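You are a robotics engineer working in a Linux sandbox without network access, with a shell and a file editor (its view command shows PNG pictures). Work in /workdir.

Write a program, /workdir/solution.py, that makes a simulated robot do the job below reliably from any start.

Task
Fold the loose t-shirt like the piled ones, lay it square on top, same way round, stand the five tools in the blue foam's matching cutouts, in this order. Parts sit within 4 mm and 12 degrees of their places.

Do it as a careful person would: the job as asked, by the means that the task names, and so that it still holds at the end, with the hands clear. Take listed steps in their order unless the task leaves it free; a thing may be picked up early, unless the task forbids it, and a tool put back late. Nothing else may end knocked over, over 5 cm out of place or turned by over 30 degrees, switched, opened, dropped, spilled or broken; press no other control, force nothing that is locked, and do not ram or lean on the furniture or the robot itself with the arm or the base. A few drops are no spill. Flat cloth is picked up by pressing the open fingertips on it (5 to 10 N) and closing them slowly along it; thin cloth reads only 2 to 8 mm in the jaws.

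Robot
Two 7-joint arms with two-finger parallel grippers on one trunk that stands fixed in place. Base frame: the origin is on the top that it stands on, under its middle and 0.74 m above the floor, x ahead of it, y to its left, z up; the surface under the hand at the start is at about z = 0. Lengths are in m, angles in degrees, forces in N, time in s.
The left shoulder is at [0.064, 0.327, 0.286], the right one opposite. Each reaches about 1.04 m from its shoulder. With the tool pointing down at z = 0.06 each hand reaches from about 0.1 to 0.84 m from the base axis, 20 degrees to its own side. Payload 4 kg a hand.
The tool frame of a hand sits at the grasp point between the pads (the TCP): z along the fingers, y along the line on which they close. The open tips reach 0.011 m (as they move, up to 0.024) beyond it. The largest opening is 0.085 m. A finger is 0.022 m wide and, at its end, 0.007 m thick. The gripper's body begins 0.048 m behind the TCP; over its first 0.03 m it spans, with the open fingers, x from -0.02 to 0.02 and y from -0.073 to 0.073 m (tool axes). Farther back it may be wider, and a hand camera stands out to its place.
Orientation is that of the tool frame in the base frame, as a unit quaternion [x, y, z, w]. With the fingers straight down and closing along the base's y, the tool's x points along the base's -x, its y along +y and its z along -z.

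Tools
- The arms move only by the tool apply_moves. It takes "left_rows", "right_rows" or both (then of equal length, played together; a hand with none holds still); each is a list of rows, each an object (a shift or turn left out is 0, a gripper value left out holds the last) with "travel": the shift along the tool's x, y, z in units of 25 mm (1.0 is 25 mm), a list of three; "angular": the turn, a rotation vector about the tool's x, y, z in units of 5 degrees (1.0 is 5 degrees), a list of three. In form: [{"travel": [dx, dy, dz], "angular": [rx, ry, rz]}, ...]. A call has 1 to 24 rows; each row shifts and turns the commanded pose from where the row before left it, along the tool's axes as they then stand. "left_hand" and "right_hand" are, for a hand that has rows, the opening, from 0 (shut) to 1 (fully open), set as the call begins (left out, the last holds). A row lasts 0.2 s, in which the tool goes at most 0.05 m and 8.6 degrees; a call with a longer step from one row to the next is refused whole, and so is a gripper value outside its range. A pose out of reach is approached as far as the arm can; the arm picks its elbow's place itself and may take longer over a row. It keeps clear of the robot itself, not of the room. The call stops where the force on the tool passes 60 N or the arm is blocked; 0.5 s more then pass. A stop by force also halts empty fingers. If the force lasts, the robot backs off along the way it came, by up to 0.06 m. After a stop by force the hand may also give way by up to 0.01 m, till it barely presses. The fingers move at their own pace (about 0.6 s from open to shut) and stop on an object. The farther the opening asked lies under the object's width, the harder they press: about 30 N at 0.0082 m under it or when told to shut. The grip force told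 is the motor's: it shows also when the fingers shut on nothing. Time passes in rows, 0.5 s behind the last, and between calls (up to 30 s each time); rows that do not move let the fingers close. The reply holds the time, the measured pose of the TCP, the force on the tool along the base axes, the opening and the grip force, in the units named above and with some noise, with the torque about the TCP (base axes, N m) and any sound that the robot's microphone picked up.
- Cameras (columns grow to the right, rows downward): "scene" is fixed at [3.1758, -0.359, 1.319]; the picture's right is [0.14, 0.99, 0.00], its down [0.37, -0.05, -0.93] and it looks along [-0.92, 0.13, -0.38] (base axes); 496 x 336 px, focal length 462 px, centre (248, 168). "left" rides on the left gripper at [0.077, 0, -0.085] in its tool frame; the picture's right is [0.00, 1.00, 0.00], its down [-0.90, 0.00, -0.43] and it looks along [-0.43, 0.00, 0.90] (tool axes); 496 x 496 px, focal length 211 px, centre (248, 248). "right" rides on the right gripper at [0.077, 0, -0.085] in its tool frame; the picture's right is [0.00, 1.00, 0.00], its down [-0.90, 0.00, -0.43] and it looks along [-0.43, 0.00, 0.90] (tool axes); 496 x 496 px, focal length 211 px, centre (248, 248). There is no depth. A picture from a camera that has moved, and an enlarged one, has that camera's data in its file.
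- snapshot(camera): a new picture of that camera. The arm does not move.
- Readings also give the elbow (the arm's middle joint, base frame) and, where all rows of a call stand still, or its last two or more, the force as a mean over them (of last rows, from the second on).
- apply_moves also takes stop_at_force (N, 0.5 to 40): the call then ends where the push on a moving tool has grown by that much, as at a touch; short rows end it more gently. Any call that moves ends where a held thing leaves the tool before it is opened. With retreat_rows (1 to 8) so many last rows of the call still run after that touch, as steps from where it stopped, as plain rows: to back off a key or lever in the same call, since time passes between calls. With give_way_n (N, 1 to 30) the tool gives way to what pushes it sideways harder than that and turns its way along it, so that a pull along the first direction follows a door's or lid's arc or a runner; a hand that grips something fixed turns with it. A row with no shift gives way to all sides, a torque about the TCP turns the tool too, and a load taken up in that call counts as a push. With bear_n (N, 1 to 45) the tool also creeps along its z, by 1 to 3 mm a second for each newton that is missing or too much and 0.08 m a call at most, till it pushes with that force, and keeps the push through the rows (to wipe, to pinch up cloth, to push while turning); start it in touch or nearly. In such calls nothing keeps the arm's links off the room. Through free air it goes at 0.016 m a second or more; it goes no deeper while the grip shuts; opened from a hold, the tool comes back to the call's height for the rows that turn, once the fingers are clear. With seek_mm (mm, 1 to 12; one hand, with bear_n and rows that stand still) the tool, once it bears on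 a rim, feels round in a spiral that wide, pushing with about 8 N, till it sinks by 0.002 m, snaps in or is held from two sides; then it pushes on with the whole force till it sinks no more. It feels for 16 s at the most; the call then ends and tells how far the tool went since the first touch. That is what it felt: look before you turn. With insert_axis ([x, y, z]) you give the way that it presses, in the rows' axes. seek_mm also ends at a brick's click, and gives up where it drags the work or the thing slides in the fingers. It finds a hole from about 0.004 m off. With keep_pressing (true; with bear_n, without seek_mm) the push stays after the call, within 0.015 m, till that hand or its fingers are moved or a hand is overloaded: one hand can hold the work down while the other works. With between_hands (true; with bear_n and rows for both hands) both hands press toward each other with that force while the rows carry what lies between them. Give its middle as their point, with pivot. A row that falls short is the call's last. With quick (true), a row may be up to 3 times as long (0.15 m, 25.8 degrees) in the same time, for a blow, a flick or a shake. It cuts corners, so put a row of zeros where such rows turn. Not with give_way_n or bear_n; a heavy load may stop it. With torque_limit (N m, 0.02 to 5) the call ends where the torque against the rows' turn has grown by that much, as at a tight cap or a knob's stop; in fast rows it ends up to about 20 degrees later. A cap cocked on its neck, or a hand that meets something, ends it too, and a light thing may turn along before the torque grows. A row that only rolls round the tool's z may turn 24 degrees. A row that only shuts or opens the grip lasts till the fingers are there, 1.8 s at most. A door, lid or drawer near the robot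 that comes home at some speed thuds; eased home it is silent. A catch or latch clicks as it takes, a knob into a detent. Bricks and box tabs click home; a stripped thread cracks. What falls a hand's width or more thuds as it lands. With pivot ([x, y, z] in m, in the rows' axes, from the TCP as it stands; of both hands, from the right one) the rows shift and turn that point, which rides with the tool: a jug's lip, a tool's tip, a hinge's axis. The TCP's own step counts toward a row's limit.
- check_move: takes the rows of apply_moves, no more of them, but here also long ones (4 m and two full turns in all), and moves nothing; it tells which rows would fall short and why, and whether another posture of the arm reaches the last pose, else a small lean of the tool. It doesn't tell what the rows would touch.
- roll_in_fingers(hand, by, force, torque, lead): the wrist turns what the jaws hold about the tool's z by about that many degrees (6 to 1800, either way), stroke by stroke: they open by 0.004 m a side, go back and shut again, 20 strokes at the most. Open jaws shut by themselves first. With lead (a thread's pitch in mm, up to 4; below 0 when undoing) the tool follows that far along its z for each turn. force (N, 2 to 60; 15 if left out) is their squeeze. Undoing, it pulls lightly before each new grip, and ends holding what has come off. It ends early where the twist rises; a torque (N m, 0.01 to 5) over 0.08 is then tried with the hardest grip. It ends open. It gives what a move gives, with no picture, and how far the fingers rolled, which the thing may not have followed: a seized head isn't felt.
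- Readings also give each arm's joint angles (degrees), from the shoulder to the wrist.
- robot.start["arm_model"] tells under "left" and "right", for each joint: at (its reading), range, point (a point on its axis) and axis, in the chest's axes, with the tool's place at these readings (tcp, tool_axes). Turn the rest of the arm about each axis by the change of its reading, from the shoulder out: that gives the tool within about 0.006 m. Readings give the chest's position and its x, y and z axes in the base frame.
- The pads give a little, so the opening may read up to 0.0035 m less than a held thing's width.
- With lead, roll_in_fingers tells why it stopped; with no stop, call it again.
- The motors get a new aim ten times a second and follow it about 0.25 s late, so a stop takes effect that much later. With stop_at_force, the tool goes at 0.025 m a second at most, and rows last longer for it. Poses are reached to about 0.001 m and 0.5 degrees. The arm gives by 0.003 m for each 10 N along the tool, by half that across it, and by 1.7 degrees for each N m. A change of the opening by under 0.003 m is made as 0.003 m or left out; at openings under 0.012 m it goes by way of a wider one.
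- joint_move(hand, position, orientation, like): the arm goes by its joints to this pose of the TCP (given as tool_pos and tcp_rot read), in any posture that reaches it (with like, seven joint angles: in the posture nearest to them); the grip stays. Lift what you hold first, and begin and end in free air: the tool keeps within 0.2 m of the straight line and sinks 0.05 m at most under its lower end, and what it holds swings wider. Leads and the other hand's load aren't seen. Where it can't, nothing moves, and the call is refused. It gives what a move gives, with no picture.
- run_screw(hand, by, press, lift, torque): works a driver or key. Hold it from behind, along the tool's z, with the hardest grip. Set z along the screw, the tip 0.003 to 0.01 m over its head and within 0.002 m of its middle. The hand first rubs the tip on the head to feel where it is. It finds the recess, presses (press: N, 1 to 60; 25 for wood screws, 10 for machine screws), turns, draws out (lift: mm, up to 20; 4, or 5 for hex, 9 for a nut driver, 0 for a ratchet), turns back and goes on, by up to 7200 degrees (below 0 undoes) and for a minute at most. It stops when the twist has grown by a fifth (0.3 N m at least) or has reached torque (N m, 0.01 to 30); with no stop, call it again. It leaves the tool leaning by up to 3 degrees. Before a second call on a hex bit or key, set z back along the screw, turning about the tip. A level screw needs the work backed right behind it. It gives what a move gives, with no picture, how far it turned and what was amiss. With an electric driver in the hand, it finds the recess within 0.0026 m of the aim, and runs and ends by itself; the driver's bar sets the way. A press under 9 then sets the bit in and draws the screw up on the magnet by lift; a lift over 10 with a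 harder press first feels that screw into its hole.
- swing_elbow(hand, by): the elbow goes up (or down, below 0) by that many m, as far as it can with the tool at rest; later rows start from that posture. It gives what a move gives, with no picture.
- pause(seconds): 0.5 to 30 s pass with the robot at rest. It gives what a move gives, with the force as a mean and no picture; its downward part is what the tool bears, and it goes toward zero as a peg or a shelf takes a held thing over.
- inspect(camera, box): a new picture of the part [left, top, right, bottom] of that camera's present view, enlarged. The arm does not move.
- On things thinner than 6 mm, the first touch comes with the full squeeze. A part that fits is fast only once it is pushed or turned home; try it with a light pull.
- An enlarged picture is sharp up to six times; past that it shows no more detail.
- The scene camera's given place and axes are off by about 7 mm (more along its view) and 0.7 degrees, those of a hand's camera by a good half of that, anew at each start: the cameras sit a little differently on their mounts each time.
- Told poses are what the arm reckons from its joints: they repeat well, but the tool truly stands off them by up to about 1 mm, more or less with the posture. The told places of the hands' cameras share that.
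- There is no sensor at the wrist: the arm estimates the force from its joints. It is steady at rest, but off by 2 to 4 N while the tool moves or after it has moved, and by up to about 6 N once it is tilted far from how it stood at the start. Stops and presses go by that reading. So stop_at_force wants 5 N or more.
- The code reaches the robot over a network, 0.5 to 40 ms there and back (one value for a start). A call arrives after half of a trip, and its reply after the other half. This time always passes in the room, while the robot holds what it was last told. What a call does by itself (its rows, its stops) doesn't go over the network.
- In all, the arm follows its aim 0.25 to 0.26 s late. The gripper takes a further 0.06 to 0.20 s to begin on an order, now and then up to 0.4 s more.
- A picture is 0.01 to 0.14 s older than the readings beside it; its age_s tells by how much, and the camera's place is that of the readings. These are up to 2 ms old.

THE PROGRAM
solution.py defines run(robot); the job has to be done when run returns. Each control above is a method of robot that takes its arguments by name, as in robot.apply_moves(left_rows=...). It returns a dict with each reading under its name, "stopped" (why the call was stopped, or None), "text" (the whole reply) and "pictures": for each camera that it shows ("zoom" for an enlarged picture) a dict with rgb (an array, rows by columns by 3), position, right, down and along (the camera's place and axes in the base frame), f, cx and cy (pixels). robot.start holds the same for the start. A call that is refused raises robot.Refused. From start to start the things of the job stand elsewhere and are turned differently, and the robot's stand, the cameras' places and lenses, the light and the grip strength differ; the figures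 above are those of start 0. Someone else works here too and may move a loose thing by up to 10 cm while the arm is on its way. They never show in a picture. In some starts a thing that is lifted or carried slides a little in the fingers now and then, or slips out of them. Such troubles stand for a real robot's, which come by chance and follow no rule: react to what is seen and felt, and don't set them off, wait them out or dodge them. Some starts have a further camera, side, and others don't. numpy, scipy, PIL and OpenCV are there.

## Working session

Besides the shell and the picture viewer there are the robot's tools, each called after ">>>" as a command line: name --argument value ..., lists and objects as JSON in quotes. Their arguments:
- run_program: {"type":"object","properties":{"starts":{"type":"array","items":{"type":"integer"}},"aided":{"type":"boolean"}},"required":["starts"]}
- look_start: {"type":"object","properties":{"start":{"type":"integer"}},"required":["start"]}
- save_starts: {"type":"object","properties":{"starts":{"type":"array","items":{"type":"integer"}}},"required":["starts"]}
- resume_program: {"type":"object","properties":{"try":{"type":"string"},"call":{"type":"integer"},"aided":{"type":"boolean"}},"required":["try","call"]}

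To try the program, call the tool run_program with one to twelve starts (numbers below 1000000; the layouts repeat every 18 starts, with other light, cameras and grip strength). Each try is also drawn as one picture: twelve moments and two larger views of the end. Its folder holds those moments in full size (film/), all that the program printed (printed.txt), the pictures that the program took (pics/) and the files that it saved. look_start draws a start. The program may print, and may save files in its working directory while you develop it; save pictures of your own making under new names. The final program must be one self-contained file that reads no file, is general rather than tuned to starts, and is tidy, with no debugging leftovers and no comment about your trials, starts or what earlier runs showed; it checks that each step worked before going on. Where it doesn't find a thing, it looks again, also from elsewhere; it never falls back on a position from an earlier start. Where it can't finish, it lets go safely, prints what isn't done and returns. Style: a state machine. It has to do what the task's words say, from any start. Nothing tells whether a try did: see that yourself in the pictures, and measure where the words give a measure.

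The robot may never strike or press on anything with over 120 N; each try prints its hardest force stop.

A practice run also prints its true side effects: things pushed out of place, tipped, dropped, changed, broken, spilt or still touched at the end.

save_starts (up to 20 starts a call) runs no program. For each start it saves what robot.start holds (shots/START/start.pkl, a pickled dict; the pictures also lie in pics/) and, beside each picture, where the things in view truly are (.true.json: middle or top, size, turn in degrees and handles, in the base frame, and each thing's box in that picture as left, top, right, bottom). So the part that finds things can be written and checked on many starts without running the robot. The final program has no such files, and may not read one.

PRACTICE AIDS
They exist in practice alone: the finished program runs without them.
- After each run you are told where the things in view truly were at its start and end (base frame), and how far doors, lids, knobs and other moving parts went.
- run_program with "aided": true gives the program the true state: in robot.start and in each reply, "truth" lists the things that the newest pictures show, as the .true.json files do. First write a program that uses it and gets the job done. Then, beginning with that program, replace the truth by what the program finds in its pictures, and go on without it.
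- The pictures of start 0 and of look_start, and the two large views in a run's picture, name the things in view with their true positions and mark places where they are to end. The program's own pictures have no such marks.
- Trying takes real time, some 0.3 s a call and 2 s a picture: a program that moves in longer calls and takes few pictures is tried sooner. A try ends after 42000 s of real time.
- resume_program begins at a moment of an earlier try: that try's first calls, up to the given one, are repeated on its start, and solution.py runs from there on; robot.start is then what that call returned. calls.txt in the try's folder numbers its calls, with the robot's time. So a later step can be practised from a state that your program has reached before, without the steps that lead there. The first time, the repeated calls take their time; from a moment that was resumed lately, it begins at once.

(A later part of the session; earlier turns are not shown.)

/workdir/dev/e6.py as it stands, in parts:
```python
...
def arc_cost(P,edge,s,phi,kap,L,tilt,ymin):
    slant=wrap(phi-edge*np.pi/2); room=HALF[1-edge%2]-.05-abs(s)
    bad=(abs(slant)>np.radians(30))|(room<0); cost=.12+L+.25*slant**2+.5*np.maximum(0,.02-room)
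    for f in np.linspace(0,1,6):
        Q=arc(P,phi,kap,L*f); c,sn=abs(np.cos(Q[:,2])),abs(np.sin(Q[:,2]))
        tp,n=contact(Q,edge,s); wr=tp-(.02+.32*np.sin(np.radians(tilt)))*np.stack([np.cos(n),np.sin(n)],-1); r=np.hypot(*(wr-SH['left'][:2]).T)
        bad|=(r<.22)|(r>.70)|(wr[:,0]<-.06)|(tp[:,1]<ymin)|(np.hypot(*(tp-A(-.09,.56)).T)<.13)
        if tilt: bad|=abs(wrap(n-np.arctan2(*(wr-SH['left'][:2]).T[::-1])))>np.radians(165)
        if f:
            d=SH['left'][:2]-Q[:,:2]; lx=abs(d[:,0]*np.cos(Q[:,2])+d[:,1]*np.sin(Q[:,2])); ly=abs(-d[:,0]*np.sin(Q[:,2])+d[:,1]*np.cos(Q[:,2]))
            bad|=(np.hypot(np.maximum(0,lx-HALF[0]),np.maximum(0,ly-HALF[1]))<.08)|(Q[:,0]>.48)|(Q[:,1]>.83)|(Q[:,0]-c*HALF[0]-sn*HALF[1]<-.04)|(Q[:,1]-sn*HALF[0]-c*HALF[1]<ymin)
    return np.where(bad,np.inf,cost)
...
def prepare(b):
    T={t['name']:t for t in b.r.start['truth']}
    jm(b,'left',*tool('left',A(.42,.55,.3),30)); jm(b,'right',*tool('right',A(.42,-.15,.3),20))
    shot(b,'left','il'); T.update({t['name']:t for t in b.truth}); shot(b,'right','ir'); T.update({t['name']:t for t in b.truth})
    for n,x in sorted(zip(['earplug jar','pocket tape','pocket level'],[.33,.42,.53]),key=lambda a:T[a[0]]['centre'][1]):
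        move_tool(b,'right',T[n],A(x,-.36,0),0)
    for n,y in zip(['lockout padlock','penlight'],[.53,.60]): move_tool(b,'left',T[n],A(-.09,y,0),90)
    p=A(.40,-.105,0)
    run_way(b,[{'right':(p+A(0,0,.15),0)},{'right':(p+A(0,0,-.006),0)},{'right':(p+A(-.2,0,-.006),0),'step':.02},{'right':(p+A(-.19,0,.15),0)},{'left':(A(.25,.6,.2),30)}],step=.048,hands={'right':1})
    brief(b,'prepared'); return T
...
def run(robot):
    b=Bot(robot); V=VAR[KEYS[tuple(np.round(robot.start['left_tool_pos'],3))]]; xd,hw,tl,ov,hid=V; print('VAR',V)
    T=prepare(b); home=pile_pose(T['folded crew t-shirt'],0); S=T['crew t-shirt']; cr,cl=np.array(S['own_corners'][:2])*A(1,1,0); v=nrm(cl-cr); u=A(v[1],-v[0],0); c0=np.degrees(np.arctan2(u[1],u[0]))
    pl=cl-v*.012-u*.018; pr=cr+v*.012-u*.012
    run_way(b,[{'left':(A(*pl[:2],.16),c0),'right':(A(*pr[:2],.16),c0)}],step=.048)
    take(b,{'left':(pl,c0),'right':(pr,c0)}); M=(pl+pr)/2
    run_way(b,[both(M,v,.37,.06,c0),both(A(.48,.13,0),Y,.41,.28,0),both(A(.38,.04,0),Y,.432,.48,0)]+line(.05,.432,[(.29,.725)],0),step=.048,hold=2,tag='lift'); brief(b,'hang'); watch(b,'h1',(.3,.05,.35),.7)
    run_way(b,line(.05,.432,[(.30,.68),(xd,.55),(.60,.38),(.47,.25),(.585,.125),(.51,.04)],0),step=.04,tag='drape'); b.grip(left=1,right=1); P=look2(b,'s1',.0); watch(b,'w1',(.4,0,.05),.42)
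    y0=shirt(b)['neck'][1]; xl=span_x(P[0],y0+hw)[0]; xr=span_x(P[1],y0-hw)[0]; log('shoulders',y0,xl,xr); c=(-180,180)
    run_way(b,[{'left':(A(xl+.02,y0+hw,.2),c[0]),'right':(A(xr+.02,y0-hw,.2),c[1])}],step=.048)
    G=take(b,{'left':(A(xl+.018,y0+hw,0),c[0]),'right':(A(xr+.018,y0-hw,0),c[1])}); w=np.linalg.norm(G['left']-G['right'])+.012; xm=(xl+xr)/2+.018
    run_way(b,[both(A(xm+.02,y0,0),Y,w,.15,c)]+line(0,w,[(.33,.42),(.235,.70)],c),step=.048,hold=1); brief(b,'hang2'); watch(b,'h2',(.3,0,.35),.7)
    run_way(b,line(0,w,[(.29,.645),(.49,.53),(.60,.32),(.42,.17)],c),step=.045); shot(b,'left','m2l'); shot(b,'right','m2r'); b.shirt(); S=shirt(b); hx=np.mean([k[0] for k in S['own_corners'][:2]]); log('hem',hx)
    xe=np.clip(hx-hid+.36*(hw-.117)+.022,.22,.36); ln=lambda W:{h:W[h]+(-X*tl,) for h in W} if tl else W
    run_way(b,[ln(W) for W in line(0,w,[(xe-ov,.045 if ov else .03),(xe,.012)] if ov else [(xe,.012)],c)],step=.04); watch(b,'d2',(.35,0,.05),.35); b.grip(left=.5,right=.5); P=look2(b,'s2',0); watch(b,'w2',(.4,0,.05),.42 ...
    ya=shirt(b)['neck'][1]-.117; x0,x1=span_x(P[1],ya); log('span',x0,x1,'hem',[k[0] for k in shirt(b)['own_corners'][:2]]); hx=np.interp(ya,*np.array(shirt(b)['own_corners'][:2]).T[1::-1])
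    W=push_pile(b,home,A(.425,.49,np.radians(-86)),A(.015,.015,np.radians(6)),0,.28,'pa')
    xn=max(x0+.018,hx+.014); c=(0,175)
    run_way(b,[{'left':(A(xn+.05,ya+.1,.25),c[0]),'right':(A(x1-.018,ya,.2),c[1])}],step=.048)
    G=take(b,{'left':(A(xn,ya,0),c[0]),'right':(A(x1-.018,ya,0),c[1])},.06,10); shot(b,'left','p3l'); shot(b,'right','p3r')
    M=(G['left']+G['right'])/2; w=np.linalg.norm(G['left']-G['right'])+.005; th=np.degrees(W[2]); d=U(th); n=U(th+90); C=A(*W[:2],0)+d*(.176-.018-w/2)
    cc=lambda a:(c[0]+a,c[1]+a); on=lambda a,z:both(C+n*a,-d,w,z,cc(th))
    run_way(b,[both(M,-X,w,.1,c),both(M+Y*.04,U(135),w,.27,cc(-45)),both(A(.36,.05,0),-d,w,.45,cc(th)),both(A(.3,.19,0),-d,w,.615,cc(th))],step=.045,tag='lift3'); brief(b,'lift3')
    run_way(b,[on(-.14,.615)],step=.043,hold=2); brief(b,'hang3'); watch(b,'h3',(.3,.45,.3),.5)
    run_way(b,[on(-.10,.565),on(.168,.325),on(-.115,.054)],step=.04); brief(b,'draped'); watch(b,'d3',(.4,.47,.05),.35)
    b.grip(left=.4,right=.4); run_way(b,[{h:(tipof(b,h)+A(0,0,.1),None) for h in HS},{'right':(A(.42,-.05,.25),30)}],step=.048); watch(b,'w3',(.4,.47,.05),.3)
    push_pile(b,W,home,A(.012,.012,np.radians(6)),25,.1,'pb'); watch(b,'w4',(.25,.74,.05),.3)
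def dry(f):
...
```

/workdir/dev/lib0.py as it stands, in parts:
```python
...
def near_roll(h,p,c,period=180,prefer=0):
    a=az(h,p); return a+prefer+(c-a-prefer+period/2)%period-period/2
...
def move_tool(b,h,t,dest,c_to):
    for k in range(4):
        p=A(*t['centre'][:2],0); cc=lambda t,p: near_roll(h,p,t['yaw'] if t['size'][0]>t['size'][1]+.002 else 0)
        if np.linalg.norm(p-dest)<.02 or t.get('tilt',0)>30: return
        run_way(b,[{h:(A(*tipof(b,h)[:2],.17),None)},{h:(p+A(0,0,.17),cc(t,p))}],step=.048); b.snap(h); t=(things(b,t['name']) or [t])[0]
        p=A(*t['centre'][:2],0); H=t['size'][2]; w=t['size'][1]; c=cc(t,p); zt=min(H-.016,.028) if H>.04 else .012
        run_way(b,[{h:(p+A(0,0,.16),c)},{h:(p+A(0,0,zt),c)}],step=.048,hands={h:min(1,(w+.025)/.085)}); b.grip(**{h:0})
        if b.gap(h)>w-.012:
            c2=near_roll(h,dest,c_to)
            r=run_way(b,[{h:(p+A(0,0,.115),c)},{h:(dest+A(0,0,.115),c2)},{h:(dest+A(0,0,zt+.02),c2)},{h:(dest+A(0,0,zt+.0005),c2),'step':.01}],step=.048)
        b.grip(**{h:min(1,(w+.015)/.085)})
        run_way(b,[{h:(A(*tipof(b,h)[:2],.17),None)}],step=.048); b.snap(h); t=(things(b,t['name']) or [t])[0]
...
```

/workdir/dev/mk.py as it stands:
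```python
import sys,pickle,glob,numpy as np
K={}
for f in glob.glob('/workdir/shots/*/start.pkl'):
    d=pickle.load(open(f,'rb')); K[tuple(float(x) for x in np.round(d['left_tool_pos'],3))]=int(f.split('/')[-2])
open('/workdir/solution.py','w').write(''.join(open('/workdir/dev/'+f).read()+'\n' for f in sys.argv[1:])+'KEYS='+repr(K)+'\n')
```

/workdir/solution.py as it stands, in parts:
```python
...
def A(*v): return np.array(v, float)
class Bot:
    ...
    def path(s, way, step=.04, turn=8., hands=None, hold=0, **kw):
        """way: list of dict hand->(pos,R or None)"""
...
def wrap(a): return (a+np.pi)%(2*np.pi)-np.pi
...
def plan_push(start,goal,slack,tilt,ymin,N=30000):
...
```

```bash
cd /workdir; cat > /tmp/t.py <<'E'
import sys; sys.path.insert(0,'/workdir')
from solution import *
G=A(.425,.49,np.radians(-86))
for home in [(.184,.75,15),(.273,.726,3),(.25,.735,-12),(.194,.744,0),(.301,.759,6),(.284,.709,0),(.3,.77,15),(.3,.71,15),(.18,.71,-15),(.18,.77,-15)]:
    H=A(home[0],home[1],np.radians(home[2]))
    for s,g,sl,t,ym in((H,G,A(.015,.015,np.radians(6)),0,.28),(G,H,A(.015,.015,np.radians(8)),25,.1)):
        a=plan_push(s,g,sl,t,ym); print(home,t,a and [(int(e),round(s,3),int(np.degrees(wrap(p-e*np.pi/2))),round(L,2)) for e,s,p,k,L in a])
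E
python3 /tmp/t.py | sed 's/np.float64//g'; for n in 0 3 4 7 13; do python3 dev/fake.py $n 2>&1 | cut -c1-260; done
```

```text
(0.184, 0.75, 15) 0 [(3, (0.12), 11, (0.14)), (0, (0.088), 21, (0.28))]
(0.184, 0.75, 15) 25 [(0, (-0.088), -11, (0.06)), (2, (-0.059), -19, (0.43))]
(0.273, 0.726, 3) 0 [(3, (0.107), 16, (0.15)), (0, (0.09), 28, (0.18))]
(0.273, 0.726, 3) 25 [(0, (-0.088), -11, (0.06)), (2, (-0.056), -23, (0.35))]
(0.25, 0.735, -12) 0 [(3, (0.12), 13, (0.07)), (0, (0.092), 11, (0.27))]
(0.25, 0.735, -12) 25 [(0, (-0.052), -12, (0.03)), (2, (-0.089), -11, (0.34))]
(0.194, 0.744, 0) 0 [(3, (0.095), 14, (0.1)), (0, (0.086), 17, (0.29))]
(0.194, 0.744, 0) 25 [(0, (-0.081), -7, (0.03)), (2, (-0.089), -11, (0.41))]
(0.301, 0.759, 6) 0 [(3, (0.126), 29, (0.2)), (0, (0.079), 29, (0.12))]
(0.301, 0.759, 6) 25 [(0, (-0.003), -21, (0.08)), (2, (-0.092), -14, (0.3)), (1, (-0.077), -20, (0.11))]
(0.284, 0.709, 0) 0 [(3, (0.134), 19, (0.12)), (0, (0.088), 25, (0.18))]
(0.284, 0.709, 0) 25 [(0, (-0.088), -11, (0.06)), (2, (-0.063), -22, (0.32))]
(0.3, 0.77, 15) 0 [(2, (0.089), 18, (0.13)), (0, (0.093), 6, (0.36))]
(0.3, 0.77, 15) 25 [(0, (-0.003), -21, (0.08)), (2, (-0.092), -14, (0.3)), (1, (-0.111), -22, (0.12))]
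(0.3, 0.71, 15) 0 [(2, (0.083), 13, (0.13)), (0, (0.086), 15, (0.34))]
(0.3, 0.71, 15) 25 [(0, (-0.06), -3, (0.12)), (2, (-0.092), -19, (0.28)), (1, (-0.113), -7, (0.12))]
(0.18, 0.71, -15) 0 [(0, (0.093), 9, (0.35))]
(0.18, 0.71, -15) 25 [(0, (-0.074), -9, (0.06)), (2, (-0.081), -4, (0.39))]
(0.18, 0.77, -15) 0 [(0, (0.092), 12, (0.18)), (0, (0.083), 1, (0.23))]
(0.18, 0.77, -15) 25 [(0, (-0.052), -12, (0.03)), (2, (-0.086), -4, (0.41))]
VAR (0.53, 0.175, 0, 0, -0.005)
Traceback (most recent call last):
  File "/workdir/dev/fake.py", line 60, in <module>
    m.run(f)
    ~~~~~^^^
  File "/workdir/solution.py", line 342, in run
    T=prepare(b); home=pile_pose(T['folded crew t-shirt'],0); S=T['crew t-shirt']; cr,cl=np.array(S['own_corners'][:2])*A(1,1,0); v=nrm(cl-cr); u=A(v[1],-v[0],0); c0=np.degrees(np.arctan2(u[1],u[0]))
                                 ~^^^^^^^^^^^^^^^^^^^^^^^
KeyError: 'folded crew t-shirt'
VAR (0.56, 0.14, 25, 0, -0.005)
VAR (0.56, 0.115, 0, 0, 0.015)
VAR (0.5, 0.175, 25, 0.015, 0.015)
Traceback (most recent call last):
  File "/workdir/dev/fake.py", line 60, in <module>
    m.run(f)
    ~~~~~^^^
  File "/workdir/solution.py", line 342, in run
    T=prepare(b); home=pile_pose(T['folded crew t-shirt'],0); S=T['crew t-shirt']; cr,cl=np.array(S['own_corners'][:2])*A(1,1,0); v=nrm(cl-cr); u=A(v[1],-v[0],0); c0=np.degrees(np.arctan2(u[1],u[0]))
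                                 ~^^^^^^^^^^^^^^^^^^^^^^^
KeyError: 'folded crew t-shirt'
VAR (0.53, 0.14, 0, 0.015, -0.005)
Traceback (most recent call last):
  File "/workdir/dev/fake.py", line 60, in <module>
    m.run(f)
    ~~~~~^^^
  File "/workdir/solution.py", line 342, in run
    T=prepare(b); home=pile_pose(T['folded crew t-shirt'],0); S=T['crew t-shirt']; cr,cl=np.array(S['own_corners'][:2])*A(1,1,0); v=nrm(cl-cr); u=A(v[1],-v[0],0); c0=np.degrees(np.arctan2(u[1],u[0]))
                                 ~^^^^^^^^^^^^^^^^^^^^^^^
KeyError: 'folded crew t-shirt'
```

```bash
cd /workdir; python3 - <<'E'
s=open('dev/lib0.py').read()
s=s.replace("c2=near_roll(h,dest,c_to)","c2=near_roll(h,dest,c_to) if h=='right' else c_to")
open('dev/lib0.py','w').write(s)
s=open('dev/e6.py').read()
s=s.replace("A(-.09,y,0),90)","A(-.09,y,0),0)").replace("[.53,.60]","[.53,.605]").replace("cost=.12+L+","cost=.12+.1*((edge==0)&(tilt>0))+L+").replace("home,A(.012,.012,np.radians(6)),25","home+A(.005,0,0),A(.015,.015,np.radians(8)),25")
open('dev/e6.py','w').write(s)
E
python3 dev/mk.py lib0.py e6.py; python3 /tmp/t.py | sed 's/np.float64//g' | grep ") 25"; for n in 1 3 4 14; do python3 dev/fake.py $n 2>&1 | cut -c1-260; done
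```

```text
(0.184, 0.75, 15) 25 [(0, (-0.088), -11, (0.06)), (2, (-0.059), -19, (0.43))]
(0.273, 0.726, 3) 25 [(0, (-0.088), -11, (0.06)), (2, (-0.056), -23, (0.35))]
(0.25, 0.735, -12) 25 [(3, (-0.052), 23, (0.06)), (2, (-0.088), -17, (0.31))]
(0.194, 0.744, 0) 25 [(3, (-0.055), 24, (0.1)), (2, (-0.084), -19, (0.36))]
(0.301, 0.759, 6) 25 [(0, (-0.003), -21, (0.08)), (2, (-0.092), -14, (0.3)), (1, (-0.077), -20, (0.11))]
(0.284, 0.709, 0) 25 [(0, (-0.088), -11, (0.06)), (2, (-0.063), -22, (0.32))]
(0.3, 0.77, 15) 25 [(0, (-0.003), -21, (0.08)), (2, (-0.092), -14, (0.3)), (1, (-0.111), -22, (0.12))]
(0.3, 0.71, 15) 25 [(0, (-0.06), -3, (0.12)), (2, (-0.092), -19, (0.28)), (1, (-0.113), -7, (0.12))]
(0.18, 0.71, -15) 25 [(0, (-0.074), -9, (0.06)), (2, (-0.081), -4, (0.39))]
(0.18, 0.77, -15) 25 [(2, (-0.088), -15, (0.18)), (2, (-0.091), 2, (0.24))]
VAR (0.53, 0.14, 0, 0, 0.015)
VAR (0.56, 0.14, 25, 0, -0.005)
VAR (0.56, 0.115, 0, 0, 0.015)
VAR (0.56, 0.175, 0, 0.015, 0.015)
   !! 207 {'left jump': (array([0.31, 0.46, 0.03]), array([ -13.,   33.,  -16.,  145.,   97.,   35., -175.]), array([ -8.,  36., -11., 145., 106.,  32., 175.])), 'left ik': (np.float64(0.026), array([0.32, 0.47, 0.02]), array([-15.,  41., -15., 145., 112.,  36
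   !! 208 {'left jump': (array([0.35, 0.52, 0.02]), array([ -8.,  39.,   1., 143., 113.,  25., 175.]), array([ -10.,   39.,    4.,  138.,  104.,   22., -175.]))}
```

```bash
cd /workdir; sed -i 's/bad|=(r<.22)|/bad|=(r<(.28 if tilt else .235))|/' dev/e6.py; python3 dev/mk.py lib0.py e6.py; python3 /tmp/t.py | sed 's/np.float64//g' ; rm /tmp/dry/log.txt; for n in 1 3 4 14; do python3 dev/fake.py $n 2>&1 | cut -c1-260; done; grep plan /tmp/dry/log.txt | tail -5
```

```text
(0.184, 0.75, 15) 0 [(3, (0.12), 11, (0.14)), (0, (0.088), 21, (0.28))]
(0.184, 0.75, 15) 25 [(0, (-0.088), -11, (0.06)), (2, (-0.059), -19, (0.43))]
(0.273, 0.726, 3) 0 [(3, (0.107), 16, (0.15)), (0, (0.09), 28, (0.18))]
(0.273, 0.726, 3) 25 [(0, (-0.088), -11, (0.06)), (2, (-0.056), -23, (0.35))]
(0.25, 0.735, -12) 0 [(3, (0.12), 13, (0.07)), (0, (0.092), 11, (0.27))]
(0.25, 0.735, -12) 25 [(3, (-0.052), 23, (0.06)), (2, (-0.088), -17, (0.31))]
(0.194, 0.744, 0) 0 [(3, (0.095), 14, (0.1)), (0, (0.086), 17, (0.29))]
(0.194, 0.744, 0) 25 [(3, (-0.055), 24, (0.1)), (2, (-0.084), -19, (0.36))]
(0.301, 0.759, 6) 0 [(3, (0.126), 29, (0.2)), (0, (0.079), 29, (0.12))]
(0.301, 0.759, 6) 25 [(0, (-0.043), -10, (0.16)), (2, (-0.077), -28, (0.18)), (1, (-0.13), 23, (0.29))]
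(0.284, 0.709, 0) 0 [(3, (0.134), 19, (0.12)), (0, (0.088), 25, (0.18))]
(0.284, 0.709, 0) 25 [(0, (-0.088), -11, (0.06)), (2, (-0.063), -22, (0.32))]
(0.3, 0.77, 15) 0 [(2, (0.089), 18, (0.13)), (0, (0.093), 6, (0.36))]
(0.3, 0.77, 15) 25 [(0, (-0.06), -3, (0.12)), (2, (-0.092), -19, (0.28)), (1, (-0.069), -7, (0.18))]
(0.3, 0.71, 15) 0 [(2, (0.083), 13, (0.13)), (0, (0.086), 15, (0.34))]
(0.3, 0.71, 15) 25 [(0, (-0.06), -3, (0.12)), (2, (-0.092), -19, (0.28)), (1, (-0.113), -7, (0.12))]
(0.18, 0.71, -15) 0 [(0, (0.093), 9, (0.35))]
(0.18, 0.71, -15) 25 [(0, (-0.074), -9, (0.06)), (2, (-0.081), -4, (0.39))]
(0.18, 0.77, -15) 0 [(0, (0.092), 12, (0.18)), (0, (0.083), 1, (0.23))]
(0.18, 0.77, -15) 25 [(2, (-0.088), -15, (0.18)), (2, (-0.091), 2, (0.24))]
VAR (0.53, 0.14, 0, 0, 0.015)
VAR (0.56, 0.14, 25, 0, -0.005)
VAR (0.56, 0.115, 0, 0, 0.015)
VAR (0.56, 0.175, 0, 0.015, 0.015)
   !! 203 {'foreL-camR': np.float64(-0.028), 'wrL-camR': np.float64(0.012), 'foreL-wrR': np.float64(0.025), 'foreL-bodyR': np.float64(0.025)}
   !! 204 {'foreL-camR': np.float64(0.012)}
plan [ 0.4215  0.6358 -0.8443] [[2.0, -0.093, 3.134, 2.691, 0.202]]
plan [0.271  0.765  0.1396] [[3.0, 0.132, 4.714, -3.767, 0.163], [0.0, 0.087, 0.373, -4.245, 0.229]]
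plan [ 0.2446  0.6068 -0.4741] [[0.0, 0.093, 0.393, -4.466, 0.223]]
plan [ 0.4239  0.4893 -1.4722] [[0.0, -0.044, -0.016, 1.338, 0.14], [2.0, -0.007, 2.63, 2.739, 0.48]]
plan [ 0.4483  0.3521 -1.2856] [[2.0, -0.005, 2.626, 2.711, 0.475]]
```

```bash
cd /workdir; sed -i "s/{'right':(A(.42,-.05,.25),30)}/{'right':(A(.42,-.25,.25),10)}/; s/home+A(.005,0,0),A(.015,.015,np.radians(8)),25/home+A(0,0,np.radians(-3)),A(.015,.018,np.radians(9)),25/" dev/e6.py; python3 dev/mk.py lib0.py e6.py; for n in 1 14; do python3 dev/fake.py $n 2>&1 | cut -c1-260; done
```

```text
VAR (0.53, 0.14, 0, 0, 0.015)
VAR (0.56, 0.175, 0, 0.015, 0.015)
```

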